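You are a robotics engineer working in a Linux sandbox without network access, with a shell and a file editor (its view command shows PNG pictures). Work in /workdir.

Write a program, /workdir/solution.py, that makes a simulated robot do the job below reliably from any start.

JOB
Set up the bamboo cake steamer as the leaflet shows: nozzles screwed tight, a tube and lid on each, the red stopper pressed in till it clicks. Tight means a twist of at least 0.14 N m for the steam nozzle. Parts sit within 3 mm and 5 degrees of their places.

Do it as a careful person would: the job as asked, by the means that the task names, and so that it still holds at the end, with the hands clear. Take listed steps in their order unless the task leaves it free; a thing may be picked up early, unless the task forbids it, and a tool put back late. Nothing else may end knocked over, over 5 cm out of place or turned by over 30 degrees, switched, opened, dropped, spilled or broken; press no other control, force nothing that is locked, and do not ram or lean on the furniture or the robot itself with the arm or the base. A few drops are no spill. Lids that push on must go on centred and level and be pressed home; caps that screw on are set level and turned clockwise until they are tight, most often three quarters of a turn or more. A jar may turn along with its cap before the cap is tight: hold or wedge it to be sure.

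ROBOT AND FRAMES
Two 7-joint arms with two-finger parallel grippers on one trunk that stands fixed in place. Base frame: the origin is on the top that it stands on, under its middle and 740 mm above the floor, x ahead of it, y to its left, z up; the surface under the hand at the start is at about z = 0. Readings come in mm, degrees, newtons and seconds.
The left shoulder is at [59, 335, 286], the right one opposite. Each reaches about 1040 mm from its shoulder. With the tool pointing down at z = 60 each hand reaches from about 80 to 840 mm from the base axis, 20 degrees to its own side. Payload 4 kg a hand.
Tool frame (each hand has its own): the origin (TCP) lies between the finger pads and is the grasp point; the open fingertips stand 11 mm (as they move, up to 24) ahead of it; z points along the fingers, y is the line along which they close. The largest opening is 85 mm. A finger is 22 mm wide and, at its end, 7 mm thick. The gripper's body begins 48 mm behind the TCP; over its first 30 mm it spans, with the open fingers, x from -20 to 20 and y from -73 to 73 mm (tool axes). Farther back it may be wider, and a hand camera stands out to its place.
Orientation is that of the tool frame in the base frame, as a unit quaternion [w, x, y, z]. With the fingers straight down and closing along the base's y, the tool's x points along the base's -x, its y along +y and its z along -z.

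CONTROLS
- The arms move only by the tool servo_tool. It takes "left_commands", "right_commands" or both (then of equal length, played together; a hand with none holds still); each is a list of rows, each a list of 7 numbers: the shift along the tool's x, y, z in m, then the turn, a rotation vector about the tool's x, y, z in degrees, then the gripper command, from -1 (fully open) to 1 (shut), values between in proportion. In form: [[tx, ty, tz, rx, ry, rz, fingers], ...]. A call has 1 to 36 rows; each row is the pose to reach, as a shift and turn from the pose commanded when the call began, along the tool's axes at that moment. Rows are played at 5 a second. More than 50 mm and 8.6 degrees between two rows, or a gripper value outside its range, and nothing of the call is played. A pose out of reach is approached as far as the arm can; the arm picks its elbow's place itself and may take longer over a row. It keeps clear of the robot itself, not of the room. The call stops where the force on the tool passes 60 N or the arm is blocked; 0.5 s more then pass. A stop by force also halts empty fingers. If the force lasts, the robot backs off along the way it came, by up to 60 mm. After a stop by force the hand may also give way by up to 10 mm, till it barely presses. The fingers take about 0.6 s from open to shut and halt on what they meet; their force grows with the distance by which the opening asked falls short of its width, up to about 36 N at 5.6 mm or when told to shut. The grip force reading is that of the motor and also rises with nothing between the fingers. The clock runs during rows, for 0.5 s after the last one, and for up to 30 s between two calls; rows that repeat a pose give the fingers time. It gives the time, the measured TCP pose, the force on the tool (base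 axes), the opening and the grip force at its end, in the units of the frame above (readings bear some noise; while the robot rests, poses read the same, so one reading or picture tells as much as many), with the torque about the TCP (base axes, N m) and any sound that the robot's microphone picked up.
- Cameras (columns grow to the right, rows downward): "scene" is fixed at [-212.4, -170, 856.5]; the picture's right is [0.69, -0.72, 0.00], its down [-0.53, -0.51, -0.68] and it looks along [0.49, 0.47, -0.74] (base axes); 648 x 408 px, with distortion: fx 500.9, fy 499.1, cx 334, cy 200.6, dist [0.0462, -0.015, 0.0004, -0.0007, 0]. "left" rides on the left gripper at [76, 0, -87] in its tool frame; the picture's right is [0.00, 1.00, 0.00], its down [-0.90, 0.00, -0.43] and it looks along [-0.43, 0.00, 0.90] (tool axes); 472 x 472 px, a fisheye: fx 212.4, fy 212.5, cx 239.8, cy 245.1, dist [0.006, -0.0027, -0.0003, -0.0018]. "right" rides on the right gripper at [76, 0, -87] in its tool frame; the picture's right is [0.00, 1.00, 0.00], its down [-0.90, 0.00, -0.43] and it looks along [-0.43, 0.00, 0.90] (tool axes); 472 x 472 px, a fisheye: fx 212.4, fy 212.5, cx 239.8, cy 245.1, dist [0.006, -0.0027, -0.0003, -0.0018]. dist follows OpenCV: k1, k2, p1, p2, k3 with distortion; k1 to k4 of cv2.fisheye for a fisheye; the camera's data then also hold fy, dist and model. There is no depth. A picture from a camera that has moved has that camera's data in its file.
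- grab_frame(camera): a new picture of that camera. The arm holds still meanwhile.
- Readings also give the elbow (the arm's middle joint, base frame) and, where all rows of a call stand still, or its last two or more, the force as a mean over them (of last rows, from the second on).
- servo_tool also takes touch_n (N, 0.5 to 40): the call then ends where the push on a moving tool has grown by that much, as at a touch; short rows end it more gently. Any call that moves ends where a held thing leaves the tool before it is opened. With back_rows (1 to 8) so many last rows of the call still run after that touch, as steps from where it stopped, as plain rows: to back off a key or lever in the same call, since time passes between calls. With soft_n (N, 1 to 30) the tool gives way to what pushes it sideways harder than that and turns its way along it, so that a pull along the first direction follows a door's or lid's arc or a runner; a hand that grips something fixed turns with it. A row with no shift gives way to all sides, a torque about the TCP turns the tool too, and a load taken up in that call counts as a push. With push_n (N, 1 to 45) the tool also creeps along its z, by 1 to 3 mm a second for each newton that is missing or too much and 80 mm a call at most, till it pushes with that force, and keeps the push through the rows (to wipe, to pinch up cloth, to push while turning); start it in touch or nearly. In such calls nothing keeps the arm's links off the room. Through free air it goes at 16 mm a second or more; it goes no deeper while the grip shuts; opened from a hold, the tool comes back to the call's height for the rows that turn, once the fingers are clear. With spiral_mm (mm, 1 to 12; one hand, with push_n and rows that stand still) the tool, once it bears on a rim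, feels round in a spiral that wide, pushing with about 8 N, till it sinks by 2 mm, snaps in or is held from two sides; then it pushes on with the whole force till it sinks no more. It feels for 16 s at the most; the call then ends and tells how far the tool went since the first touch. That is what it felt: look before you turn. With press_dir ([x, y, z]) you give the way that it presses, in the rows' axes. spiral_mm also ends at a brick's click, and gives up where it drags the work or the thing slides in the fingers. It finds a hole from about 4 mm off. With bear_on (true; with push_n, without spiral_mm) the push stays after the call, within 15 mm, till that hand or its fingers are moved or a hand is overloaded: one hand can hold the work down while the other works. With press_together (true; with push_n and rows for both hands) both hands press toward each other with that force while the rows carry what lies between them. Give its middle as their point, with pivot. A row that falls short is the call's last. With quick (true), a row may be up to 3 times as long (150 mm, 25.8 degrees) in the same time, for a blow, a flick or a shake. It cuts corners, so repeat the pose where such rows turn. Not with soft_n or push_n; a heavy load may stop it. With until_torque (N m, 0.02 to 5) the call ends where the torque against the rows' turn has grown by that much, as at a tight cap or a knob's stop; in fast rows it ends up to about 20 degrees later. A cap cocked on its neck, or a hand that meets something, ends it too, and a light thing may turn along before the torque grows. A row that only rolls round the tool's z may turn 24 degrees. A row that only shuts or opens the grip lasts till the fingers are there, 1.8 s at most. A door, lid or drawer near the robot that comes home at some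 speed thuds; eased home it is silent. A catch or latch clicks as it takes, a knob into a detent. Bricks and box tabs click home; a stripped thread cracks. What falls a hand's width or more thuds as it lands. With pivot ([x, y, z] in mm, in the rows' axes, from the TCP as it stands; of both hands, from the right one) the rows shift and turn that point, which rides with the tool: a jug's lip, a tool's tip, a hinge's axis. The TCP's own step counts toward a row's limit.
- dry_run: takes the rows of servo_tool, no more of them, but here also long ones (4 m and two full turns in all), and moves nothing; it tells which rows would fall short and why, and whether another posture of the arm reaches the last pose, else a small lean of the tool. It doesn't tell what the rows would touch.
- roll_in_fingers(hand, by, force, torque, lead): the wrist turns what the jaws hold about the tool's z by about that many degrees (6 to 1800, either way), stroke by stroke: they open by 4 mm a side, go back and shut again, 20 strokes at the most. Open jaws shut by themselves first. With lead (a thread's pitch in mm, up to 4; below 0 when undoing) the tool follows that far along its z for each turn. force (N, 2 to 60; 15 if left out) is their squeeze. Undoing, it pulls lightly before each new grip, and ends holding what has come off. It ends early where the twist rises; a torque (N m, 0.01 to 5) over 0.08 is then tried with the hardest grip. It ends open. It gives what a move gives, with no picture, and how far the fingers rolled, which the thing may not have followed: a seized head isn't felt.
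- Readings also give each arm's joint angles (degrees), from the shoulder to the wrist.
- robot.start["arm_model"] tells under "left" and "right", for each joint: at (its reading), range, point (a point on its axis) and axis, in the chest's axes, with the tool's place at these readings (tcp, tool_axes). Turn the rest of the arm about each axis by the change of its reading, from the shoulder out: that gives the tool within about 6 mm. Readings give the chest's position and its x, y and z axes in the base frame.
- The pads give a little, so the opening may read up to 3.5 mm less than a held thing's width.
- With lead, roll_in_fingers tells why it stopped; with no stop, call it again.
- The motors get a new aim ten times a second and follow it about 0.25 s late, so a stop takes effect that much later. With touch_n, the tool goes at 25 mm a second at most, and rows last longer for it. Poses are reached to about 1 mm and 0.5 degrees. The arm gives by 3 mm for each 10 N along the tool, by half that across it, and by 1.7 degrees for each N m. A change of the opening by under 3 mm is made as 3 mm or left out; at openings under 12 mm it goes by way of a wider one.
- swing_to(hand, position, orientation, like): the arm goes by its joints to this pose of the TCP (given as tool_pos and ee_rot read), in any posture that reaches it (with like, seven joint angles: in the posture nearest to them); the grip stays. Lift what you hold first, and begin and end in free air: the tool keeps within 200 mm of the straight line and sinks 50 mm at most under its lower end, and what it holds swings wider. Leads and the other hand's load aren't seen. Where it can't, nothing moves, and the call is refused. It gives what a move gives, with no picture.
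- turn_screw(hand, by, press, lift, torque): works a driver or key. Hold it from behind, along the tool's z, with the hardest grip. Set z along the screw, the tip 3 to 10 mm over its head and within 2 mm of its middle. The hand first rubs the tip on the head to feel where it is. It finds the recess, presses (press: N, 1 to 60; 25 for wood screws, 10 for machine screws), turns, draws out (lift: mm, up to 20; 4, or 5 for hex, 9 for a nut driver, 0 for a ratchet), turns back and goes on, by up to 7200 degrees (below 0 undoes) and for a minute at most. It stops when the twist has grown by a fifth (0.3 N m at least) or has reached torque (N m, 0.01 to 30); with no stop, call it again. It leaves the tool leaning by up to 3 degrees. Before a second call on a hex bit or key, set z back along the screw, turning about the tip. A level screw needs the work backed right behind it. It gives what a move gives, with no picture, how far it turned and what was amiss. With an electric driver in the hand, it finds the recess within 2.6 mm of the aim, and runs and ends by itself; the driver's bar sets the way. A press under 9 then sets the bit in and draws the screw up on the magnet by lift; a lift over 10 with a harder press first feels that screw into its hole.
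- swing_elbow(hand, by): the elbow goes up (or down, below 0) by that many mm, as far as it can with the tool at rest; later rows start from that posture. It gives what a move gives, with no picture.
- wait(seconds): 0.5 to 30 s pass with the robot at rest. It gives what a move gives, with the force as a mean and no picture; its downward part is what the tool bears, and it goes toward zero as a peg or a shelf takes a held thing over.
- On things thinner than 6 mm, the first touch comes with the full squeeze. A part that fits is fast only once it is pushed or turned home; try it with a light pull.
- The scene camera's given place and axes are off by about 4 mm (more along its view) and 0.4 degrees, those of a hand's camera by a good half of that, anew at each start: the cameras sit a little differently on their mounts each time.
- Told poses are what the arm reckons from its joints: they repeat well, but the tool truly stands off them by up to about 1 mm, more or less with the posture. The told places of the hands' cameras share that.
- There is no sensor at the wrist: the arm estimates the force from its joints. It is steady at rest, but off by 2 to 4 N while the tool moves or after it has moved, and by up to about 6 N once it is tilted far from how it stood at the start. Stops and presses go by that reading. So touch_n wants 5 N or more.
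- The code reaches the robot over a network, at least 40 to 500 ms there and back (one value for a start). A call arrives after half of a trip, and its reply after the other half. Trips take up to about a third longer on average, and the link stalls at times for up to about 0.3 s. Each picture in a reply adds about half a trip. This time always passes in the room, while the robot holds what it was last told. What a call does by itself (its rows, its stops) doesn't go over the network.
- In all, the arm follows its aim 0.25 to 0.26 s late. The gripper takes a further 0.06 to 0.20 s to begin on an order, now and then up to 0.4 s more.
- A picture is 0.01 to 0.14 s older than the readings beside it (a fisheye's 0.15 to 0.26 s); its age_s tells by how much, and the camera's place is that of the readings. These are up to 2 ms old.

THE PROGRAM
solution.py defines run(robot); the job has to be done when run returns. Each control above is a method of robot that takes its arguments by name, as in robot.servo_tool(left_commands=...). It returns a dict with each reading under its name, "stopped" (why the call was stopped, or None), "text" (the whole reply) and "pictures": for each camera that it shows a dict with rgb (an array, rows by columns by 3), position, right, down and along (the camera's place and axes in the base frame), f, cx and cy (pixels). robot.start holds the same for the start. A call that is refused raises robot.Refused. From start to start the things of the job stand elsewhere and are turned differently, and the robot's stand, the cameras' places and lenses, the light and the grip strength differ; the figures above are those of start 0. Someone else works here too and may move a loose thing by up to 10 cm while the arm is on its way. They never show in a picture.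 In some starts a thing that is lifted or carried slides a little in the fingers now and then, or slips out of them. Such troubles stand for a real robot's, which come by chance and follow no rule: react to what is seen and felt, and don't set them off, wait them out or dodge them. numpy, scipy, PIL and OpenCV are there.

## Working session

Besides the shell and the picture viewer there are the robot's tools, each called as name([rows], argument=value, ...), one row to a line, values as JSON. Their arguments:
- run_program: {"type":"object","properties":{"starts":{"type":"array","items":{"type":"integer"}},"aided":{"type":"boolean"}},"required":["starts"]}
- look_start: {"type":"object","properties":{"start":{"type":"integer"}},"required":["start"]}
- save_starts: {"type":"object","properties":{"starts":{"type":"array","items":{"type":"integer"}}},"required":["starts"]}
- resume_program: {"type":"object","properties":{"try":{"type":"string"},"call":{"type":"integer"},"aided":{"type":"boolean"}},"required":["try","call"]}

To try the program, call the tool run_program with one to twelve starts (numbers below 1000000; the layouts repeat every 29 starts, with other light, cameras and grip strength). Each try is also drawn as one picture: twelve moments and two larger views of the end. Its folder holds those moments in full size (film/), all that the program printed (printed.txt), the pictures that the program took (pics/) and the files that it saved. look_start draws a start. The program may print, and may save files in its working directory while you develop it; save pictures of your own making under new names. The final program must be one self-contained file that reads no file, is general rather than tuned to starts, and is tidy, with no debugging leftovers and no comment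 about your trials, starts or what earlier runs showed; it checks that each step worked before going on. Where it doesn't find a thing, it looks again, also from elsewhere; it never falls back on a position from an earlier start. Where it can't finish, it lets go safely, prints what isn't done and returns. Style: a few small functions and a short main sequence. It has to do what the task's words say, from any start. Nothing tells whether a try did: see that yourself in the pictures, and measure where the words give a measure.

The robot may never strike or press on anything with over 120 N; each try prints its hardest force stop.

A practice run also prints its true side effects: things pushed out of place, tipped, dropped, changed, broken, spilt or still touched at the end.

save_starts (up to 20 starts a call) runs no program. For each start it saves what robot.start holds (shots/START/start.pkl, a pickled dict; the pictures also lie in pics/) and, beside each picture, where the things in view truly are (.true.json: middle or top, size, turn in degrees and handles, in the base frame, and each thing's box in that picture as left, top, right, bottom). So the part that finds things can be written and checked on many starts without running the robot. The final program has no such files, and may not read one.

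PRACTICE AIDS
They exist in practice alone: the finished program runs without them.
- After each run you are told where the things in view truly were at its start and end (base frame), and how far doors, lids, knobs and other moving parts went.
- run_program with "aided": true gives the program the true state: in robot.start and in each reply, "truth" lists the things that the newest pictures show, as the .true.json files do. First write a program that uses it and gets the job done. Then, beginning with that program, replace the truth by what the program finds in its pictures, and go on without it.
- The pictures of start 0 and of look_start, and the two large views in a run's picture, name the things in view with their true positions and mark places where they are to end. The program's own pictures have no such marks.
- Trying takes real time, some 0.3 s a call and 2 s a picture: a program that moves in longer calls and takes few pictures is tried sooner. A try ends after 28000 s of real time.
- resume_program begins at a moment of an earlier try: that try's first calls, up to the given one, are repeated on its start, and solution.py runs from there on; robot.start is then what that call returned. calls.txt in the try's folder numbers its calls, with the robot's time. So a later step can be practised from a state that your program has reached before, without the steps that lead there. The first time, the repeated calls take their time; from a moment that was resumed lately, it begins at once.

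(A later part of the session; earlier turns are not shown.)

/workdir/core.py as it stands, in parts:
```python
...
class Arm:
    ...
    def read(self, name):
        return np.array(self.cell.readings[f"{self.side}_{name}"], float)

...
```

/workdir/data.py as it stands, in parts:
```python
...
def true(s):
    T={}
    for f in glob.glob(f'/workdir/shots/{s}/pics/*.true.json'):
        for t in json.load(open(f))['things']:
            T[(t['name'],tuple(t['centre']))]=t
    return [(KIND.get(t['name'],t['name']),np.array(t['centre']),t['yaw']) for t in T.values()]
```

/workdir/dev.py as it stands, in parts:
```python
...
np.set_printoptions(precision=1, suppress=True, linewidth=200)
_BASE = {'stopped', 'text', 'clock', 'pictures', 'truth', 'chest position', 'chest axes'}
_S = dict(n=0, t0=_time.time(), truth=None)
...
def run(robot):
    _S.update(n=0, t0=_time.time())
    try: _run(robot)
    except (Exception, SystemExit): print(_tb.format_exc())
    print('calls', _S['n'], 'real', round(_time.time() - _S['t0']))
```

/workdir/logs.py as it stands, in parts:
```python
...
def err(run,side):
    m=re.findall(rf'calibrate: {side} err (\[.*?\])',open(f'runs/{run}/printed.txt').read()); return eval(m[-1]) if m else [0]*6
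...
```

```bash
cd /workdir && cat src/c_world.py src/d_arm.py
```

```text
# ---------------------------------------------------------------- the work place

class Cell:
    """The robot with its latest readings, and what is known of the things before it."""

    def __init__(self, robot):
        self.robot, self.readings, self.heard = robot, dict(robot.start), ""
        self.arms = [Arm(self, "left"), Arm(self, "right")]
        self.working = self.arms[0]
        self.chest, self.loose, self.views, self.lost = None, [], [], None
        self.stacks, self.done = [["neck"], ["stud"], ["stud"], ["stud"]], set()
        for arm in self.arms:
            self.note(arm.view(robot.start["pictures"][arm.side]))

    def call(self, control, **arguments):
        try:
            reply = getattr(self.robot, control)(**arguments)
        except self.robot.Refused as refusal:
            raise Setback(f"{control} was refused: {refusal}") from refusal
        self.readings.update(reply)
        self.heard += str(reply.get("heard") or "")
        return reply

    def studs(self):
        """The seats of the nozzles, from right to left."""
        return (1, 2, 3) if self.chest is None or heading(self.chest[2])[1] < 0 else (3, 2, 1)

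    def steps_left(self):
        steps = [("stopper", 0), *product(("nozzle", "tube", "lid"), self.studs())]
        return [step for step in steps if step not in self.done]

    def behind(self, points):
        """How far points are beyond the middle line of the chest, on the side where the leaflet stands."""
        centre, across = along_chest(self.chest, 0, 0), heading(self.chest[2] + 90)
        return (points - centre) @ across * np.sign(across[0])

    def seated(self, seat, kind, z=None):
        """A part on a seat, with its foot at home or at a given height."""
        return Part(kind, along_chest(self.chest, SEATS[seat], z or HOME[kind]))

    def fitted(self):
        stacks = [] if self.chest is None else self.stacks
        return [self.seated(seat, kind) for seat, stack in enumerate(stacks) for kind in stack]

    def tops(self):
        return [stack[-1] for stack in self.stacks]

    def top(self, seat):
        return self.seated(seat, self.tops()[seat])

    def note(self, view):
        """Takes the loose parts in a picture, and the chest if it isn't known, into the record."""
        if self.chest is None:
            self.chest = find_chest(view, self.tops())
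        for part in find_parts(view, self.chest, self.fitted(), self.lost):
            self.forget(part)
            self.loose.append(part)
        self.views.append(view)

    def forget(self, part):
        self.loose = [other for other in self.loose if gap(other.middle, part.middle) > 35]

    def lacks(self, kinds):
        """Whether the chest or any part of these kinds has yet to be found."""
        known = [part.kind for part in self.loose] + sum(self.stacks, [])
        return self.chest is None or any(known.count(kind) < KINDS[kind].count for kind in kinds)

    def obstacles(self, arm, but=None):
        """All that an arm must keep off, but for what is in one part's place, as rows like those of STAND."""
        rows = STAND + [(0, 0, 0, 2000, 2000, 0, 0)] + [(*each.shoulder[:2], 0, 0, 0, 60, 340) for each in self.arms]
        rows += [(*each.parking[:2], 0, 0, 0, 120, 900) for each in self.arms if each is not arm]
        rows += [] if self.chest is None else [(*self.chest, *CHEST_HALF, 0, PLATE_Z)]
        rows += [(*part.middle[:2], part.bearing, np.sin(np.radians(part.lean)) * part.length / 2, 0,
                  max(band[1] for band in BANDS[part.kind]), part.points()[:, 2].max())
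                 for part in self.loose + self.fitted() if but is None or gap(part.middle, but.middle) > 20]
        return np.array(rows)


def distances(points, obstacles):
    """How far each point is beside, and how far above, each obstacle."""
    x, y, yaw, length, width, rim, top = obstacles.T
    local = np.subtract.outer(points[:, 0] + 1j * points[:, 1], x + 1j * y) * np.exp(-1j * np.radians(yaw))
    beside = np.hypot(np.maximum(abs(local.real) - length, 0), np.maximum(abs(local.imag) - width, 0)) - rim
    return beside, np.subtract.outer(points[:, 2], top)


def room(points, pose, obstacles):
    """The least room round points of a hand at a pose. What they just pass over counts as well clear."""
    beside, above = distances(pose[:3] + points @ turn(*pose[3:]).T, obstacles)
    return np.maximum(beside, above + 20 * (above > 7)).min()


def raised(pose, up, back=0.0):
    """The pose higher up, and drawn back from its camera side."""
    return pose + np.r_[-back * heading(pose[3])[:2], up, 0, 0]


def grip_on(kind, lean):
    """A part in the hand's own frame as it is to be gripped, leaning by so much from the hand's axis."""
    corner = 11 * (np.cos(np.radians(lean)) + abs(np.sin(np.radians(lean))) - 1)
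    return Part(kind, (0, 0, -12) - (KINDS[kind].grip + corner) * turn(0, lean)[:, 2], lean)


def pose_for(held, part, yaw):
    """The pose at which what the hand holds is in the place of a part."""
    pitch = part.lean * np.cos(np.radians(yaw - part.bearing)) - held.lean
    return np.r_[part.foot - turn(yaw, pitch) @ held.foot, yaw, pitch]


# ---------------------------------------------------------------- an arm

class Arm:
    def __init__(self, cell, side):
        self.cell, self.side, self.sign = cell, side, 1 if side == "left" else -1
        self.shoulder = np.array([60.0, 330.0 * self.sign, 286.0])
        self.parking = self.outpost(35, 370, 300)
        self.camera_error, self.asked_opening, self.held = np.zeros(6), 85.0, None

    def read(self, name):
        return np.array(self.cell.readings[f"{self.side}_{name}"], float)

    def tool_axes(self):
        return Rotation.from_quat(np.roll(self.read("ee_rot"), -1)).as_matrix()

    def pose(self):
        axes = self.tool_axes() @ TO_TOOL
        return np.r_[self.read("tool_pos"), bearing_of(axes[:, 1]) - 90, bearing_of((axes[2, 2], -axes[2, 0]))]

    def outpost(self, bearing, radius, z):
        """The pose straight down at a bearing from the shoulder, counted toward the arm's own side."""
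        return np.r_[(self.shoulder + radius * heading(self.sign * bearing))[:2], z, self.sign * bearing, 0]

    def wrist(self, pose):
        """The wrist as seen from the shoulder."""
        return pose[:3] + HAND * turn(*pose[3:])[:, 2] - self.shoulder

    def joints(self, pose):
        """The joint angles for a pose with the elbow straight up, or None if it is out of easy reach."""
        wrist = self.wrist(pose)
        span, bearing = np.linalg.norm(wrist), bearing_of(wrist)
        if not 255 < span < 705 or abs(bearing) > 125:
            return None
        elbow = np.degrees(np.arccos((span ** 2 - UPPER_ARM ** 2 - FOREARM ** 2) / (2 * UPPER_ARM * FOREARM)))
        shoulder = np.degrees(np.arccos(wrist[2] / span) - np.arcsin(FOREARM / span * np.sin(np.radians(elbow))))
        rest = turn(bearing, shoulder + elbow).T @ turn(*pose[3:]) @ np.diag([-1, 1, -1])
        twist, roll = bearing_of(rest[:, 2]), bearing_of((-rest[2, 0], rest[2, 1]))
        bend = np.degrees(np.arccos(np.clip(rest[2, 2], -1, 1)))
        if bend > 110 or abs(twist) > 100 or abs(roll) > 150:
            return None
        return np.array([-self.sign * bearing, shoulder, 0, elbow, self.sign * twist, bend, self.sign * roll])

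    def stance(self, held, part, opening, away):
        """The best pose that puts what is held in a part's place and can be raised by away: (cost, pose)."""
        obstacles, hand = self.cell.obstacles(self, part), np.vstack(hand_blocks(opening, cut=10))
        best = (np.inf, None)
        for yaw in part.bearing + np.arange(0, 360, 180 if part.lean else 15):
            pose = pose_for(held, part, yaw)
            joints = self.joints(pose)
            if joints is not None and self.joints(raised(pose, *away)) is not None:
                least = min(room(hand, pose, obstacles),
                            room(np.r_[hand, held.points()], raised(pose, *away), obstacles))
                beyond = self.cell.behind(pose[:3] + hand @ turn(*pose[3:]).T).max()
                cost = (3 * max(30 - least, 0) + max(beyond - 130, 0) + 0.5 * max(55 - joints[3], 0)
                        + 0.1 * abs(joints[6] - self.read("joint angles")[6])
                        + 0.3 * max(abs(joints[6]) - 100, 0) + 0.2 * abs(joints[4]))
                best = (cost, pose) if least > 7 and cost < best[0] else best
        return best

    def route(self, goal):
        """Poses that lead to a goal: up, across over all that is in the way, and down."""
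        start = self.pose()
        a, b = self.wrist(start), self.wrist(goal)
        roll = -self.sign * self.read("joint angles")[6]
        rolls = roll + wrap(start[3] - bearing_of(a) - roll), wrap(goal[3] - bearing_of(b))
        count = int(max(gap(a, b) / 35, abs(rolls[1] - rolls[0]) / 7, abs(goal[4] - start[4]) / 7)) + 2
        points = np.vstack(hand_blocks(self.read("opening")) + ([self.held.points()] if self.held else []))
        obstacles = self.cell.obstacles(self)
        obstacles = obstacles[obstacles[:, 6] < 300]
        poses = []
        for t in np.linspace(0, 1, count):
            wrist = a + t * (b - a)
            wrist[:2] *= max(1, min(265, np.hypot(*a[:2]), np.hypot(*b[:2])) / np.hypot(*wrist[:2]))
            angles = bearing_of(wrist) + np.interp(t, (0, 1), rolls), start[4] + t * (goal[4] - start[4])
            pose = np.r_[self.shoulder + wrist - HAND * turn(*angles)[:, 2], angles]
            beside, above = distances(pose[:3] + points @ turn(*angles).T, obstacles)
            least = np.where(obstacles[:, 6] == 0, 45 if self.held else 92, 18)
            poses.append(raised(pose, max((least - above)[beside < 22].max(), 0)))
        poses = np.array(poses)
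        steps = np.abs(np.subtract.outer(np.arange(count), np.arange(count)))
        poses[:, 2] = (poses[:, 2] - 30 * np.maximum(steps - 1, 0)).max(axis=1)
        return [*poses, goal]

    def servo(self, poses, **options):
        """Plays one row for each pose."""
        axes, origin = self.tool_axes(), self.read("tool_pos")
        rows = [[*((pose[:3] - origin) @ axes / 1000),
                 *Rotation.from_matrix(axes.T @ turn(*pose[3:]) @ TO_TOOL).as_rotvec(degrees=True),
                 1 - 2 * self.asked_opening / 85] for pose in poses]
        return self.cell.call("servo_tool", **{f"{self.side}_commands": np.array(rows).tolist()}, **options)

    def follow(self, corners, **options):
        """Goes in straight lines through poses. Tells whether something stopped it."""
        poses = [self.pose()]
        for corner in corners:
            change = corner - poses[-1]
            change[3] = wrap(change[3])
            count = max(np.linalg.norm(change[:3]) / 47, np.hypot(*change[3:]) / 8)
            poses += list(np.linspace(poses[-1], poses[-1] + change, int(count) + 2)[1:])
        return any(self.servo(poses[first:first + 20], **options)["stopped"] for first in range(1, len(poses), 20))

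    def is_at(self, pose, within):
        off = self.pose() - pose
        return np.linalg.norm(off[:3]) < within and np.hypot(wrap(off[3]), off[4]) < within

    def swing(self, pose):
        """Goes to a pose by the joints, ending with the elbow straight up."""
        orientation = np.roll(Rotation.from_matrix(turn(*pose[3:]) @ TO_TOOL).as_quat(), 1)
        self.cell.call("swing_to", hand=self.side, position=pose[:3].tolist(), orientation=orientation.tolist(),
                       like=self.joints(pose).tolist())

    def go(self, pose):
        """Travels to a pose, once the other arm is out of the way."""
        for other in self.cell.arms:
            if other is not self and pose is not self.parking and not other.is_at(other.parking, 30):
                other.go(other.parking)
        self.cell.working = self
        for _ in range(3):
            stopped = self.follow(self.route(pose))
            self.check_hold()
            if stopped or np.linalg.norm(self.read("contact_force")) > 9:
                raise Setback("the arm met something on its way")
            if abs(self.read("joint angles")[2]) > 30:
                self.cell.call("swing_elbow", hand=self.side, by=100)
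            if self.is_at(pose, 4):
                return
        raise Setback("the arm does not get there")

    def set_fingers(self, opening):
        self.asked_opening = opening
        self.servo([self.pose()])

    def check_hold(self):
        if self.held and abs(self.read("opening") - KINDS[self.held.kind].width) > 4:
            self.cell.lost, self.held = self.held.kind, None
            raise Setback(f"the {self.cell.lost} is not in the fingers")

    def view(self, picture):
        return View(picture, self.pose(), self.read("opening"), self.camera_error)

    def look(self):
        self.cell.call("wait", seconds=0.5)
        return self.view(self.cell.call("grab_frame", camera=self.side)["pictures"][self.side])
```

```bash
cd /workdir && cat src/e_skills.py
```

```text
# ---------------------------------------------------------------- looking round

def survey(cell, kinds):
    """Looks from one place after another until the chest and all parts of these kinds are found."""
    for arm, (bearing, radius) in product(cell.arms, ((35, 370), (-10, 330), (-60, 330), (-25, 520), (70, 330))):
        if cell.lacks(kinds):
            arm.go(arm.outpost(bearing, radius, 300))
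            cell.note(arm.look())


def calibrate(arm):
    """Finds how the hand's camera truly sits, and where the chest is, by looking at it from four sides."""
    cell = arm.cell
    spot = min((cell.top(seat).foot for seat in range(4)), key=lambda foot: abs(gap(foot, arm.shoulder) - 450))
    poses = [np.r_[spot[:2], 175, bearing_of(spot - arm.shoulder) + roll, 0] for roll in (-120, -40, 40, 120)]
    if any(arm.joints(pose) is None for pose in poses):
        return
    marks = []
    for pose in poses:
        arm.go(pose)
        view = arm.look()
        cell.note(view)
        found = {seat: sight(view, cell.top(seat), 20) for seat in range(4) if view.shows(cell.top(seat))}
        marks += [(view, seat, part.middle[2], view.project(part.middle)) for seat, part in found.items() if part]

    def misses(values):
        return np.concatenate([view.mount(values[3:]).project(along_chest(cell.chest + values[:3], SEATS[seat], z)) - pixel
                               for view, seat, z, pixel in marks] + [values[3:] / (8, 8, 8, 1, 1, 1)])

    fit = least_squares(misses, np.zeros(9), loss="soft_l1", f_scale=0.3) if len(marks) > 5 else None
    if fit is None or np.percentile(np.abs(fit.fun), 75) > 1:
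        find_chest_again(arm)
    cell.chest, arm.camera_error = cell.chest + fit.x[:3], fit.x[3:]


def find_chest_again(arm):
    """Looks for the chest from high over where it was, and gives up the present attempt."""
    cell = arm.cell
    way = along_chest(cell.chest, 0, 0) - arm.shoulder
    arm.go(arm.outpost(arm.sign * bearing_of(way), np.clip(np.hypot(*way[:2]) - 40, 300, 560), 330))
    chest = find_chest(arm.look(), cell.tops())
    cell.chest = cell.chest if chest is None else chest
    raise Setback("the chest is not where it was")


def look_over(arm, seat):
    """Looks at a seat from just above, and strikes from the record what is missing there."""
    cell, view = arm.cell, arm.look()
    while len(cell.stacks[seat]) > 1 and match(view, cell.top(seat), 12)[0] < 0.3:
        cell.lost = cell.stacks[seat].pop()
        cell.done.discard((cell.lost, seat))


# ---------------------------------------------------------------- picking and placing

def spread(kind):
    return KINDS[kind].width + 22


def hover(part):
    """How far above its grip the hand looks at a part."""
    return (max(60, 115 - part.at(KINDS[part.kind].grip)[2] - 12),)


def seat_stance(arm, held, seat):
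    """The cost and the pose of setting a held part on a seat, and the way from there to where the hand looks."""
    top, kind = arm.cell.top(seat), held.kind
    away = (top.at(top.length)[2] - KINDS[kind].set_on + 22, 45)
    if abs(held.lean) > 14:
        return np.inf, None, away
    return *arm.stance(held, arm.cell.seated(seat, kind, KINDS[kind].set_on), spread(kind), away), away


def best_grip(cell, part, seat, leans):
    """The best way to take a part, best of all straight on to its seat: (cost, arm, held, pose)."""
    ways = []
    for arm, lean in product(cell.arms, leans):
        held = grip_on(part.kind, lean)
        cost, pose = arm.stance(held, part.moved([0, 0, 4 * bool(part.lean)]), spread(part.kind), hover(part))
        if pose is not None:
            cost += 2 * abs(lean) + min(seat_stance(arm, held, seat)[0], 300) + 15 * arm.is_at(arm.parking, 30)
            ways.append((cost, arm, held, pose))
    return min(ways, key=lambda way: way[0], default=(np.inf, None, None, None))


def choose(cell, kind, seat):
    """The next part of a kind, from right to left, with the way to take it."""
    for _ in range(2):
        for part in sorted((part for part in cell.loose if part.kind == kind), key=lambda part: part.middle[1]):
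            leans = (-60, -50, -40, 40, 50, 60, 70) if part.lean else (0, -10, 10, -20, 20, -30, 30, -40, 40, 50)
            cost, *way = best_grip(cell, part, seat, leans)
            if cost < np.inf:
                return part, *way
        cell.lost = kind
        survey(cell, [kind])
    raise Unfinished(f"no {kind} is found within reach")


def pick(cell, kind, seat):
    part, arm, held, pose = choose(cell, kind, seat)
    arm.asked_opening = spread(kind)
    arm.go(raised(pose, *hover(part)))
    view = arm.look()
    cell.forget(part)
    cell.note(view)
    near = next((other for other in cell.loose if gap(other.middle, part.middle) < 35), part)
    exact = sight(view, near, 12)
    if exact is None or (exact.kind, exact.lean) != (kind, part.lean) or gap(exact.middle, part.middle) > 20:
        raise Setback(f"the {kind} is not as it was seen")
    yaw = pose[3] + bool(part.lean) * wrap(exact.bearing - part.bearing)
    pose = pose_for(held, exact.moved([0, 0, 4 * bool(part.lean)]), yaw)
    if room(np.vstack(hand_blocks(spread(kind), cut=10)), pose, cell.obstacles(arm, exact)) < 2:
        raise Setback(f"there is no room round the {kind}")
    if arm.follow([raised(pose, *hover(part)), pose], touch_n=9):
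        raise Setback("the fingers met something")
    arm.set_fingers(0)
    cell.forget(part)
    pose = arm.pose()
    arm.held = Part(kind, (exact.foot - pose[:3]) @ turn(*pose[3:]) * (1, 0, 1), held.lean)
    arm.check_hold()
    return arm


def slide(arm, view):
    """How far the held part has slid across the line of sight since it was gripped."""
    part = arm.held.carried(view.pose)
    ray = (part.middle - view.eye) / np.linalg.norm(part.middle - view.eye)
    across = np.cross(ray, heading(view.pose[3] + 90))
    values, quality = fit_edges(view, lambda values: part.moved(values @ [across, ray]), (10, 10), (8, 5, 3, 2))
    return abs(values[0]) if quality > 0.4 else np.inf


def let_go(arm, rise):
    """Opens the fingers and draws the hand up."""
    kind, arm.held = arm.held.kind, None
    arm.set_fingers(spread(kind))
    arm.follow([raised(arm.pose(), rise)])


def free_spots(arm, seat):
    """Bare places on the table, those on the way to a seat first."""
    cell = arm.cell
    spots = np.array(list(product(range(120, 560, 25), range(-600, 601, 25), [0.0])))
    beside, _ = distances(spots, np.array([row for row in cell.obstacles(arm) if row[6] > 0]))
    ring = 40 * np.array([heading(yaw) for yaw in range(0, 360, 30)])
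    spots = spots[(beside.min(axis=1) > 50) & (cell.behind(spots) < 0)]
    spots = sorted(spots, key=lambda spot: gap(spot, cell.top(seat).foot) + gap(spot, arm.pose()))
    return (spot for spot in spots if any(view.share("table", spot + ring) > 0.9 for view in cell.views))


def set_down(arm, seat):
    """Stands the held part on the table where it can be taken straight and brought to its seat."""
    cell, kind = arm.cell, arm.held.kind
    held = arm.held.moved(0, lean=np.clip(arm.held.lean, -45, 55) - arm.held.lean)
    for spot in free_spots(arm, seat):
        part = Part(kind, spot)
        cost, pose = arm.stance(held, part, spread(kind), (60,))
        if cost < 80 and best_grip(cell, part, seat, (0, -10, 10))[0] < 200:
            arm.go(raised(pose, 25))
            arm.follow([raised(pose, -10)], touch_n=6)
            arm.check_hold()
            let_go(arm, 80)
            cell.loose.append(part)
            return
    raise Unfinished(f"there is no free place to stand the {kind}")


def insert(arm, seat):
    """Lowers the held part on to its seat. Tells whether it went on."""
    cell, kind = arm.cell, arm.held.kind
    _, pose, away = seat_stance(arm, arm.held, seat)
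    if pose is None:
        return False
    arm.go(raised(pose, *away))
    view = arm.look()
    found = sight(view, cell.top(seat), 20)
    if found is None:
        find_chest_again(arm)
    cell.chest[:2] += (found.foot - cell.top(seat).foot)[:2]
    if slide(arm, view) > 2.5:
        return False
    pose = pose_for(arm.held, cell.seated(seat, kind, KINDS[kind].set_on), pose[3])
    arm.follow([raised(pose, away[0]), raised(pose, away[0] - 15)])
    arm.follow([raised(pose, away[0] - 16)])
    arm.check_hold()
    arm.follow([raised(pose, -6)], touch_n=7)
    arm.check_hold()
    if arm.pose()[2] > pose[2] + 3:
        arm.follow([raised(pose, away[0])])
        return False
    return True


def bring(cell, kind, seat):
    """Takes a part of a kind and sets it on a seat."""
    arm = cell.working if cell.working.held else pick(cell, kind, seat)
    cell.heard = ""
    if not insert(arm, seat):
        set_down(arm, seat)
        raise Setback("it needs a new grip")
    cell.stacks[seat].append(kind)
    cell.lost = None
    let_go(arm, 30 if kind in ("stopper", "nozzle") else 60)


# ---------------------------------------------------------------- making fast

def reach(cell, holds, part, opening, height):
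    """Brings a hand to some height over a part on the chest. Gives its arm, and its pose at the part."""
    ways = [(*arm.stance(held, part, opening, (60,)), arm) for arm, held in product(cell.arms, holds)]
    _, pose, arm = min(ways, key=lambda way: way[0] + 200 * (way[2] is not cell.working))
    if pose is None:
        raise Unfinished(f"the {part.kind} is out of reach")
    arm.asked_opening = opening
    arm.go(raised(pose, height))
    return arm, pose


def press_stopper(cell, seat):
    """Presses the stopper down with the shut fingertips, ever harder, until it clicks."""
    stopper = cell.top(seat)
    tips = [Part("stopper", (0, 0, -24) - stopper.length * turn(0, lean)[:, 2], lean) for lean in (0, -10, 10)]
    arm, pose = reach(cell, tips, stopper, 0, 20)
    arm.follow([raised(pose, -6)], touch_n=6)
    for force in (20, 33, 45):
        if force == 20 or "snap" not in cell.heard:
            arm.servo([arm.pose()] * 6, push_n=force)
    arm.follow([raised(pose, 10)])
    arm.asked_opening = spread("stopper")
    arm.follow([raised(pose, 45)])
    if "snap" not in cell.heard:
        raise Setback("it has not clicked")


def screw_nozzle(cell, seat):
    """Turns the nozzle on a seat clockwise until the twist rises to well over what counts as tight."""
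    for _ in range(4):
        arm, pose = reach(cell, [grip_on("nozzle", 0)], cell.seated(seat, "nozzle", 87), spread("nozzle"), 30)
        if arm.follow([pose], touch_n=9):
            raise Setback("the fingers met something")
        reply = cell.call("roll_in_fingers", hand=arm.side, by=720, force=20, torque=TIGHT, lead=PITCH)
        arm.set_fingers(spread("nozzle"))
        if "rose to" in reply["text"]:
            arm.follow([raised(arm.pose(), 60)])
            return
        arm.follow([raised(arm.pose(), 30)])
    raise Setback("it does not come tight")


# ---------------------------------------------------------------- the job

def look_round(cell):
    for arm in cell.arms:
        if not arm.is_at(arm.parking, 30):
            arm.swing(arm.parking)
    survey(cell, KINDS)
    if cell.chest is None:
        raise Setback("the chest is not found")
    for arm in cell.arms:
        calibrate(arm)


def fit(cell, kind, seat):
    """Brings a part of a kind to a seat, unless it is there already, and makes it fast."""
    if kind not in cell.stacks[seat]:
        bring(cell, kind, seat)
    if kind == "stopper":
        press_stopper(cell, seat)
    if kind == "nozzle":
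        screw_nozzle(cell, seat)
    look_over(cell.working, seat)
    if kind not in cell.stacks[seat]:
        raise Setback("it is not on its seat")
    cell.done.add((kind, seat))


def inspect(cell):
    """Makes sure that each tube still stands with its lid on."""
    for seat in cell.studs()[::-1]:
        arm, _ = reach(cell, [grip_on("lid", 0)], cell.seated(seat, "lid"), spread("tube"), 60)
        look_over(arm, seat)


def stand_back(cell):
    """Puts down what is held and takes the hands away."""
    if cell.working.held:
        set_down(cell.working, 0)
    cell.working.go(cell.working.parking)


def recover(cell):
    """After a setback: draws the working hand up and looks at what is below it."""
    arm = cell.working
    if not arm.held:
        arm.set_fingers(max(arm.read("opening"), 60))
    arm.follow([raised(arm.pose(), max(260 - arm.pose()[2], 0))])
    cell.note(arm.look())


def persist(cell, step, *arguments):
    """Takes a step, and takes it again after each setback. Tells whether it was done."""
    for attempt in range(ATTEMPTS):
        try:
            if attempt:
                recover(cell)
            step(cell, *arguments)
            return True
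        except (Setback, Unfinished) as trouble:
            print(step.__name__, *arguments, "-", trouble)
            if isinstance(trouble, Unfinished):
                break
    return False


def run(robot):
    cell = Cell(robot)
    going = persist(cell, look_round)
    for _ in range(3):
        if going and cell.steps_left():
            going = all(persist(cell, fit, *step) for step in cell.steps_left()) and persist(cell, inspect)
    persist(cell, stand_back)
    for kind, seat in cell.steps_left():
        print(f"Not done: the {kind} on seat {seat}")
```

```bash
cd /workdir && cat logs.py summ.py t_plan.py data.py && ls runs | tail -30 && nproc
```

```text
from dbg import *
import re,glob,json
np.set_printoptions(precision=1,suppress=True,linewidth=200)
def err(run,side):
    m=re.findall(rf'calibrate: {side} err (\[.*?\])',open(f'runs/{run}/printed.txt').read()); return eval(m[-1]) if m else [0]*6
def pics(run):
    """call number -> dict(file, side, opening, lines)"""
    files=[f for f in sorted(glob.glob(f'runs/{run}/pics/*.png')) if '/000_' not in f]
    out={};op={'l':85,'r':85};cur=None
    for line in open(f'runs/{run}/printed.txt'):
        m=re.match(r'\s+#(\d+) pic (\w+)',line)
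        if m:
            if len(out)>=len(files): break
            cur=out[int(m[1])]=dict(file=files[len(out)],side=m[2],opening=op[m[2][0]],lines=[],run=run); continue
        m=re.match(r'\s+#\d+ [\d.]+ ([lr]) .* o([\d.]+) J',line)
        if m: op[m[1]]=float(m[2]); cur=None
        elif cur is not None: cur['lines'].append(line.strip())
    return out
def vw(p): return view_of(p['file'],p['opening'],err(p['run'],p['side']))
def tile(v,p,size,parts=None,n=400): return cv2.resize(crop(v,p,size,S=12,parts=[p] if parts is None else parts),(n,n),interpolation=cv2.INTER_AREA)
import sys,glob,re,os
for r in sorted(glob.glob(f'runs/{sys.argv[1]}*')):
    f=r+'/log.txt' if os.path.exists(r+'/log.txt') else r+'/printed.txt'
    L=open(f).read().split('\n'); print(r); last=''; rolled=[]; snap=''
    for i,l in enumerate(L):
        if re.match(r'(fit|look_round|inspect|stand_back|Traceback|\w+Error|SystemExit)',l):
            ctx=''
            if 'new grip' in l:
                j=max(k for k in range(i) if L[k].startswith('== ')); seg=L[j:i]
                sl=[x for x in seg if 'slide:' in x]; ins=[k for k,x in enumerate(seg) if 'insert: False' in x]
                touched=ins and any('touch=7' in x for x in seg[:ins[0]])
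                m=sl and re.search(r'slid (\S+) values (\[.*?\]) q (\S+).*model (\[.*?\]) (true \[.*?\] tilt \d+)?',sl[0])
                ctx=('restage' if not sl else f"{'RIM' if touched else 'seen'} {m[2]} q{m[3]} {m[4]} {m[5]}")
                if 'restage' in ctx: ctx+=' '+' '.join(re.findall(r'lean \S+',[x for x in seg if 'choose' in x][0])) if any('choose' in x for x in seg) else ''
            print('   ',l[:100],ctx)
        m=re.search(r'ODD (.*)',l)
        if m and m[1][-8:]!=last[-8:]: print('      ODD',m[1][:120]); last=m[1]
        m=re.search(r"'fingers rolled': ([\d.]+)",l)
        if m: rolled.append(m[1][:-2]+('*' if 'rose to' in l else ''))
        if 'snap' in l: snap+=' '+re.search(r'(push_|touch)=\d+',l)[0]
    print('    rolled',*rolled,'snap',snap)
from core import *; from data import *; import time,sys
np.set_printoptions(precision=0,suppress=True)
class R:
    Refused=KeyError
    def __init__(s,st): s.start=st
for s in range(29):
    st=start(s); T=true(s); ch=[t for t in T if t[0]=='chest'][0]; cell=Cell(R(st)); cell.chest=np.r_[ch[1][:2],ch[2]]
    cell.loose=[Part.resting(k,c) for k,c,y in T if k in KINDS]; cell.views=[a.view(st['pictures'][a.side]) for a in cell.arms]
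    studs = sorted((1, 2, 3), key=lambda seat: cell.top(seat).foot[1]); line=''; t0=time.time()
    for kind, seat in [("stopper", 0), *product(("nozzle", "tube", "lid"), studs)]:
        P=sorted((p for p in cell.loose if p.kind==kind),key=lambda p:p.middle[1])
        if not P: line+=' ??'; cell.stacks[seat].append(kind); continue
        part=P[0]; cost,arm,held,pose=best_grip(cell,part,seat,(0, -10, 10, -20, 20, -30, 30, -40, 40, 50))
        cell.forget(part)
        if arm is None: line+=f' NONE({kind},{part.middle})'
        else:
            line+=f' {arm.side[0]}{held.lean or ""}'+(f'[{cost:.0f}]' if cost>70 and cost<300 else '')
            if seat_stance(arm,held,seat)[1] is None:
                cell.readings[arm.side+'_tool_pos']=pose[:3]
                for n,spot in enumerate(free_spots(arm,seat)):
                    p=Part(kind,spot); c,_=arm.stance(held,p,spread(kind),(60,))
                    if c<80 and best_grip(cell,p,seat,(0,-10,10))[0]<200: line+=f'->{spot[:2]}'; break
                else: line+='->NOSPOT'
        cell.stacks[seat].append(kind)
    print(s,line,f'{time.time()-t0:.1f}s')
import pickle,json,glob,numpy as np
KIND={'bamboo tube':'tube','tube lid':'lid','steam nozzle':'nozzle','filler stopper':'stopper','steam chest':'chest'}
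def start(s): return pickle.load(open(f'/workdir/shots/{s}/start.pkl','rb'))
def true(s):
    T={}
    for f in glob.glob(f'/workdir/shots/{s}/pics/*.true.json'):
        for t in json.load(open(f))['things']:
            T[(t['name'],tuple(t['centre']))]=t
    return [(KIND.get(t['name'],t['name']),np.array(t['centre']),t['yaw']) for t in T.values()]
003_start0
004_start24
005_start24
006_start24
007_start24
008_start24
009_start24
010_start24
011_start24
012_start24
012_start3
013_start29
013_start30
013_start31
013_start34
013_start35
013_start37
013_start38
013_start41
013_start45
013_start50
013_start54
013_start56
2
```

View /workdir/start0/pics/000_scene.png

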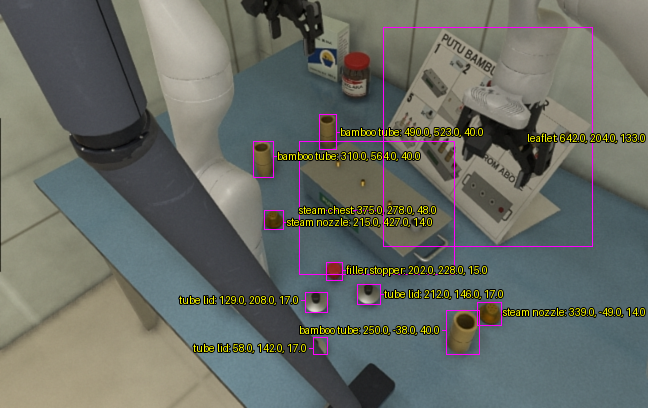

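```bash
cd /workdir && python3 - <<'E'
s=open('dev.py').read()
s=s.replace("_BASE = {","_LOG = open('log.txt', 'w')\n_print = print\ndef print(*a):\n    _print(*a, file=_LOG, flush=True)\n_BASE = {",1)
s=s.replace("    except (Exception, SystemExit): print(_tb.format_exc())\n","    except (Exception, SystemExit): print(_tb.format_exc()); _print(_tb.format_exc()[-600:])\n")
open('dev.py','w').write(s)
s=open('logs.py').read()
s=s.replace("open(f'runs/{run}/printed.txt')","open(logfile(run))").replace("def err(","import os\ndef logfile(run): return f'runs/{run}/log.txt' if os.path.exists(f'runs/{run}/log.txt') else f'runs/{run}/printed.txt'\ndef err(",1)
open('logs.py','w').write(s)
E
cat dbg.py; ls runs/013_start56 runs/013_start56/pics | head -40; ls shots/27/pics; python3 -c "
from data import *
for s in (27,8,21,25):
    print(s); 
    for t in true(s): print('  ',t)
"
```

```text
from core import *; from data import *
COL=dict(table=(90,60,30),steel=(170,170,170),yellow=(0,220,255),red=(0,0,255),dark=(0,0,0),knob=(255,0,255))
def classes(v):
    im=np.full(v.light.shape+(3,),60,np.uint8)
    for k in ('table','steel','yellow','red','dark','knob'): im[v.masks[k]>0]=COL[k]
    return im
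def crop(v,p,size=40,S=6,im=None,parts=None):
    c=np.round(v.project(p.middle)).astype(int); src=v.picture['rgb'][:,:,::-1] if im is None else im
    M=np.float32([[S,0,-(c[0]-size/2)*S+ (S-1)/2*0],[0,S,-(c[1]-size/2)*S]])
    out=cv2.warpAffine(src,M,(size*S,size*S),flags=cv2.INTER_CUBIC if im is None else cv2.INTER_NEAREST)
    for q in parts or []:
        for col,loc,px in v.outlines(q):
            cv2.polylines(out,[np.int32((px@M[:,:2].T+M[:,2])*16)],True,(0,255,0),1,cv2.LINE_AA,4)
    return out
from vis import load
CAM=np.array([[0,1,0],[-.904,0,-.427],[-.427,0,.904]])
def view_of(f,opening=85,err=np.zeros(6)):
    p=load(f); A=np.array([p[k] for k in('right','down','along')]); R=A.T@CAM; H=R@TO_TOOL
    pose=np.r_[p['position']-R@[76,0,-87],bearing_of(H[:,1])-90,bearing_of((H[2,2],-H[2,0]))]
    return View(p,pose,opening,np.array(err,float))
def grid(ims,cols):
    ims=ims+[ims[0]*0]*(-len(ims)%cols)
    return np.vstack([np.hstack(ims[i:i+cols]) for i in range(0,len(ims),cols)])
runs/013_start56:
calls.txt
film
film.png
pics
printed.txt
solution.py

runs/013_start56/pics:
000_left.json
000_left.png
000_right.json
000_right.png
000_scene.json
000_scene.png
007_left.json
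007_left.png
014_left.json
014_left.png
018_left.json
018_left.png
022_left.json
022_left.png
027_left.json
027_left.png
034_right.json
034_right.png
039_right.json
039_right.png
044_right.json
044_right.png
049_right.json
049_right.png
053_right.json
053_right.png
061_right.json
061_right.png
064_right.json
064_right.png
070_right.json
000_left.json
000_left.png
000_left.true.json
000_right.json
000_right.png
000_right.true.json
000_scene.json
000_scene.png
000_scene.true.json
27
   ('chest', array([388.,  12.,  48.]), -90.0)
   ('tube', array([236., 334.,  40.]), -95.0)
   ('lid', array([ 240., -203.,   17.]), -43.0)
   ('tube', array([439., 274.,  40.]), 139.0)
   ('lid', array([ 298., -394.,   17.]), -175.0)
   ('tube', array([ 406., -352.,   40.]), -141.0)
   ('lid', array([102., -14.,  17.]), 55.0)
   ('nozzle', array([248., 270.,  14.]), 95.0)
   ('nozzle', array([ 160., -150.,   14.]), -123.0)
   ('nozzle', array([345., 254.,  14.]), 16.0)
   ('stopper', array([194.,  29.,  15.]), -32.0)
   ('leaflet', array([641.,  75., 133.]), -79.0)
   ('kopitiam cup', array([ 697., -532.,   33.]), -60.0)
8
   ('chest', array([323.,  71.,  48.]), -93.0)
   ('tube', array([468., 332.,  40.]), 113.0)
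   ('lid', array([ 284., -180.,   17.]), 141.0)
   ('tube', array([113.,  -8.,  40.]), -155.0)
   ('lid', array([ 194., -107.,   17.]), 16.0)
   ('tube', array([ 363., -307.,   40.]), -92.0)
   ('lid', array([150., 375.,  17.]), -119.0)
   ('nozzle', array([191.,  11.,  14.]), -94.0)
   ('nozzle', array([ 152., -317.,   14.]), -122.0)
   ('nozzle', array([  91., -171.,   14.]), -1.0)
   ('stopper', array([140., 116.,  15.]), 67.0)
   ('leaflet', array([607.,  27., 133.]), -96.0)
   ('grated palm sugar jar', array([660., 420.,  55.]), -96.0)
21
   ('chest', array([369., -53.,  48.]), -90.0)
   ('tube', array([355., 310.,  40.]), -137.0)
   ('lid', array([ 359., -366.,   17.]), 152.0)
   ('tube', array([297., 244.,  40.]), -178.0)
   ('lid', array([ 246., -307.,   17.]), -73.0)
   ('tube', array([ 204., -191.,   40.]), -86.0)
   ('lid', array([ 174., -102.,   17.]), -153.0)
   ('nozzle', array([200.,  80.,  14.]), 50.0)
   ('nozzle', array([105.,  21.,  14.]), -122.0)
   ('nozzle', array([107., 191.,  14.]), -129.0)
   ('stopper', array([ 418., -294.,   15.]), 12.0)
   ('leaflet', array([589.,  12., 133.]), -82.0)
25
   ('chest', array([293., 536.,  48.]), -117.0)
   ('tube', array([286.,  35.,  40.]), -177.0)
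   ('lid', array([538., 471.,  17.]), -132.0)
   ('tube', array([108.,  78.,  40.]), -47.0)
   ('lid', array([404., 352.,  17.]), -64.0)
   ('tube', array([589., 422.,  40.]), 95.0)
   ('lid', array([ 87., 190.,  17.]), -166.0)
   ('nozzle', array([334., 141.,  14.]), -159.0)
   ('nozzle', array([423., 195.,  14.]), -66.0)
   ('nozzle', array([213., 197.,  14.]), -4.0)
   ('stopper', array([459., 442.,  15.]), -36.0)
```

```bash
cd /workdir && grep -n "lid seat" -A14 runs/013_start56/printed.txt | head -60 | cut -c1-220; tail -12 runs/013_start56/printed.txt | cut -c1-220
```

```text
267:== lid seat 1 clock 620.5 real 795
268-    choose: lid [ 298.7 -394.7   17. ] lean 0.0 right held lean 0 pose [ 298.7 -394.7   41.5  255.    -0. ] cpu 0.2
269-  #202 625.3 r servo_t right=18 [ 297.6 -394.8  113.8 -105.3    0. ] F[0.6 0.5 1.2] Tz-0.05 o38.8 J[ 17  14  38 139 -17  31 -70]  
270-  #203 626.3 r swing_e by=100 [ 297.9 -394.5  114.1 -105.2   -0.1] F[0.6 0.6 1.1] Tz-0.04 o38.8 J[ 17  14  38 139 -17  31 -70]  {'right hand out of reach, approached as far as the arm can': 'row 1'}
271-  #205 pic right
272-    find_parts: [('lid', 298, -394)] cpu 0.0
273-    sight lid at [ 298.3 -394.2   17. ] score 0.97 q 0.96 -> [ 0.  -0.2  0. ] (0.0, 0) true [298.0, -394.0, 17.0] tilt 0 z [0.0, 34.0]
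274-  #206 631.5 r servo_t right=3 touch=9 [ 298.1 -393.6   41.6 -104.8   -0. ] F[0.5 0.9 0.4] Tz0.05 o38.8 J[ -1  28  19 143 -40  14 -48]  
275-  #207 632.9 r servo_t right=1 [ 298.1 -393.7   41.7 -104.8    0.1] F[0.6 1.1 0.6] Tz0.05 o16.8 J[ -1  28  19 143 -40  14 -48]  
276-  #208 637.8 r servo_t right=20 [342.7 -40.3 231.7  -0.3  -0.3] F[-1.2 -0.9 -0.8] Tz0.06 o16.8 J[ 54  17  11 101  -4  62 -42]  
277-  #209 638.7 r servo_t right=1 [344.1 -40.8 230.1   0.2   0. ] F[-1.4 -0.2  0.3] Tz0.00 o16.8 J[ 54  18  11 100  -3  62 -42]  
278-  #211 pic right
279-    sight tube at [388.7 -40.2 127. ] score 0.97 q 0.84 -> [-0.7  0.3  0. ] (0.0, 18) true [387.0, -40.0, 126.0] tilt 0 z [86.0, 166.0]
280-    slide: slid 0.6 values [0.6 4.1] q 0.90 held [  0.7   0.  -41.7] 0 model [344.1 -40.7 205.4] true [344.0, -41.0, 206.0] tilt 0 z [189.0, 223.0] cpu 0.0
281-  #212 641.2 r servo_t right=2 [387.7 -39.5 216.3   0.3   0.2] F[-1.2  1.   0.6] Tz0.13 o16.8 J[ 49  22  11  96  -5  62 -36]  
--
288:== lid seat 2 clock 647.2 real 822
289-    choose: lid [ 239.5 -203.4   17. ] lean 0.0 left held lean 0 pose [ 239.5 -203.4   41.5  330.     0. ] cpu 0.4
290-  #219 652.0 r servo_t right=17 [ 364.7 -542.5  301.6  -34.7   -0.1] F[-0.7  0.4 -0.4] Tz0.07 o38.0 J[ 2 11 45 98 -8 74 10]  
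291-  #220 652.9 r swing_e by=100 [ 364.8 -542.   301.7  -34.6   -0.1] F[-0.6  0.5 -0.4] Tz0.07 o38.0 J[ 2 11 45 98 -8 74 10]  {'right hand out of reach, approached as far as the arm can': 'row 1'}
292-  #221 658.3 l servo_t left_=20 [ 257.2 -100.6  148.5  -29.5   -0.1] F[-0.9  0.2 -0.8] Tz-0.08 o38.4 J[ 48  35 -27  94  18  56 -52]  
293-  #222 659.8 l servo_t left_=4 [ 238.7 -204.2  114.6  -30.2    0.1] F[-1.1 -0.9  0.2] Tz0.21 o38.4 J[ 58  48 -25  76  21  62 -56]  
294-  #224 pic left
295-    find_parts: [] cpu 0.1
296-    sight lid at [ 239.5 -203.4   17. ] score 0.66 q 0.91 -> [ 0.4 -0.3  0. ] (0.0, 0) true [240.0, -203.0, 17.0] tilt 0 z [0.0, 34.0]
297-  #225 665.1 l servo_t left_=3 touch=9 [ 240.2 -203.9   41.1  -30.3    0.1] F[-1.   0.8  0.3] Tz0.13 o38.4 J[ 59  53 -23  80  23  52 -58]  
298-  #226 667.2 l servo_t left_=1 [ 239.4 -204.5   40.9  -30.3    0.1] F[-0.3  0.   0.7] Tz0.13 o16.4 J[ 59  53 -23  79  23  52 -58]  
299-  #227 669.9 l servo_t left_=10 [341.1  43.1 230.4   0.2   0.2] F[-0.9 -0.7 -0.4] Tz0.02 o16.4 J[ 29  19 -22 100   8  63 -54]  
300-  #229 pic left
301-    sight tube at [387.5  42.2 127. ] score 0.99 q 1.00 -> [ 0.6 -1.1  0. ] (0.0, -18) true [388.0, 42.0, 126.0] tilt 0 z [86.0, 166.0]
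302-    slide: slid 0.2 values [0.2 5.4] q 0.84 held [  0.1   0.  -40.9] 0 model [341.   42.7 206.4] true [341.0, 43.0, 206.0] tilt 1 z [189.0, 224.0] cpu 0.0
--
310:== lid seat 3 clock 678.9 real 853
311-fit lid 3 - no lid is found within reach
312-  #237 683.7 l servo_t left_=17 [361.7 542.3 299.8  35.    0.2] F[ 0.1 -0.6  0.5] Tz0.24 o38.0 J[-25   9  13  98  -2  73   3]  
313-Not done: the lid on seat 3
314-calls 237 real 856
  #230 672.6 l servo_t left_=3 [388.2  40.6 214.9   0.2  -0.5] F[-2.1 -0.4  0.1] Tz0.14 o16.4 J[ 27  24 -20  96   9  61 -50]  
  #231 673.5 l servo_t left_=1 [387.8  41.1 213.9   0.2  -0. ] F[-1.5  1.1  0.6] Tz0.10 o16.4 J[ 27  24 -20  96   9  62 -50]  
  #232 675.2 l servo_t left_=1 touch=7 [388.1  41.3 199.5  -0.3  -0. ] F[-1.1  0.8  1. ] Tz0.06 o16.4 J[ 27  25 -20  97  10  59 -50] TOUCH 
    insert: True cpu 0.2
  #233 676.5 l servo_t left_=1 [387.9  41.6 199.5  -0.5   0.5] F[-0.2  0.6 -1. ] Tz0.00 o38.0 J[ 27  25 -20  97  10  60 -50]  
  #234 677.7 l servo_t left_=2 [387.7  41.7 259.5  -0.3   0.1] F[-0.4  0.  -0.8] Tz-0.14 o38.0 J[ 27  22 -20  90   8  70 -48]  
  #236 pic left
== lid seat 3 clock 678.9 real 853
fit lid 3 - no lid is found within reach
  #237 683.7 l servo_t left_=17 [361.7 542.3 299.8  35.    0.2] F[ 0.1 -0.6  0.5] Tz0.24 o38.0 J[-25   9  13  98  -2  73   3]  
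Not done: the lid on seat 3
calls 237 real 856
```

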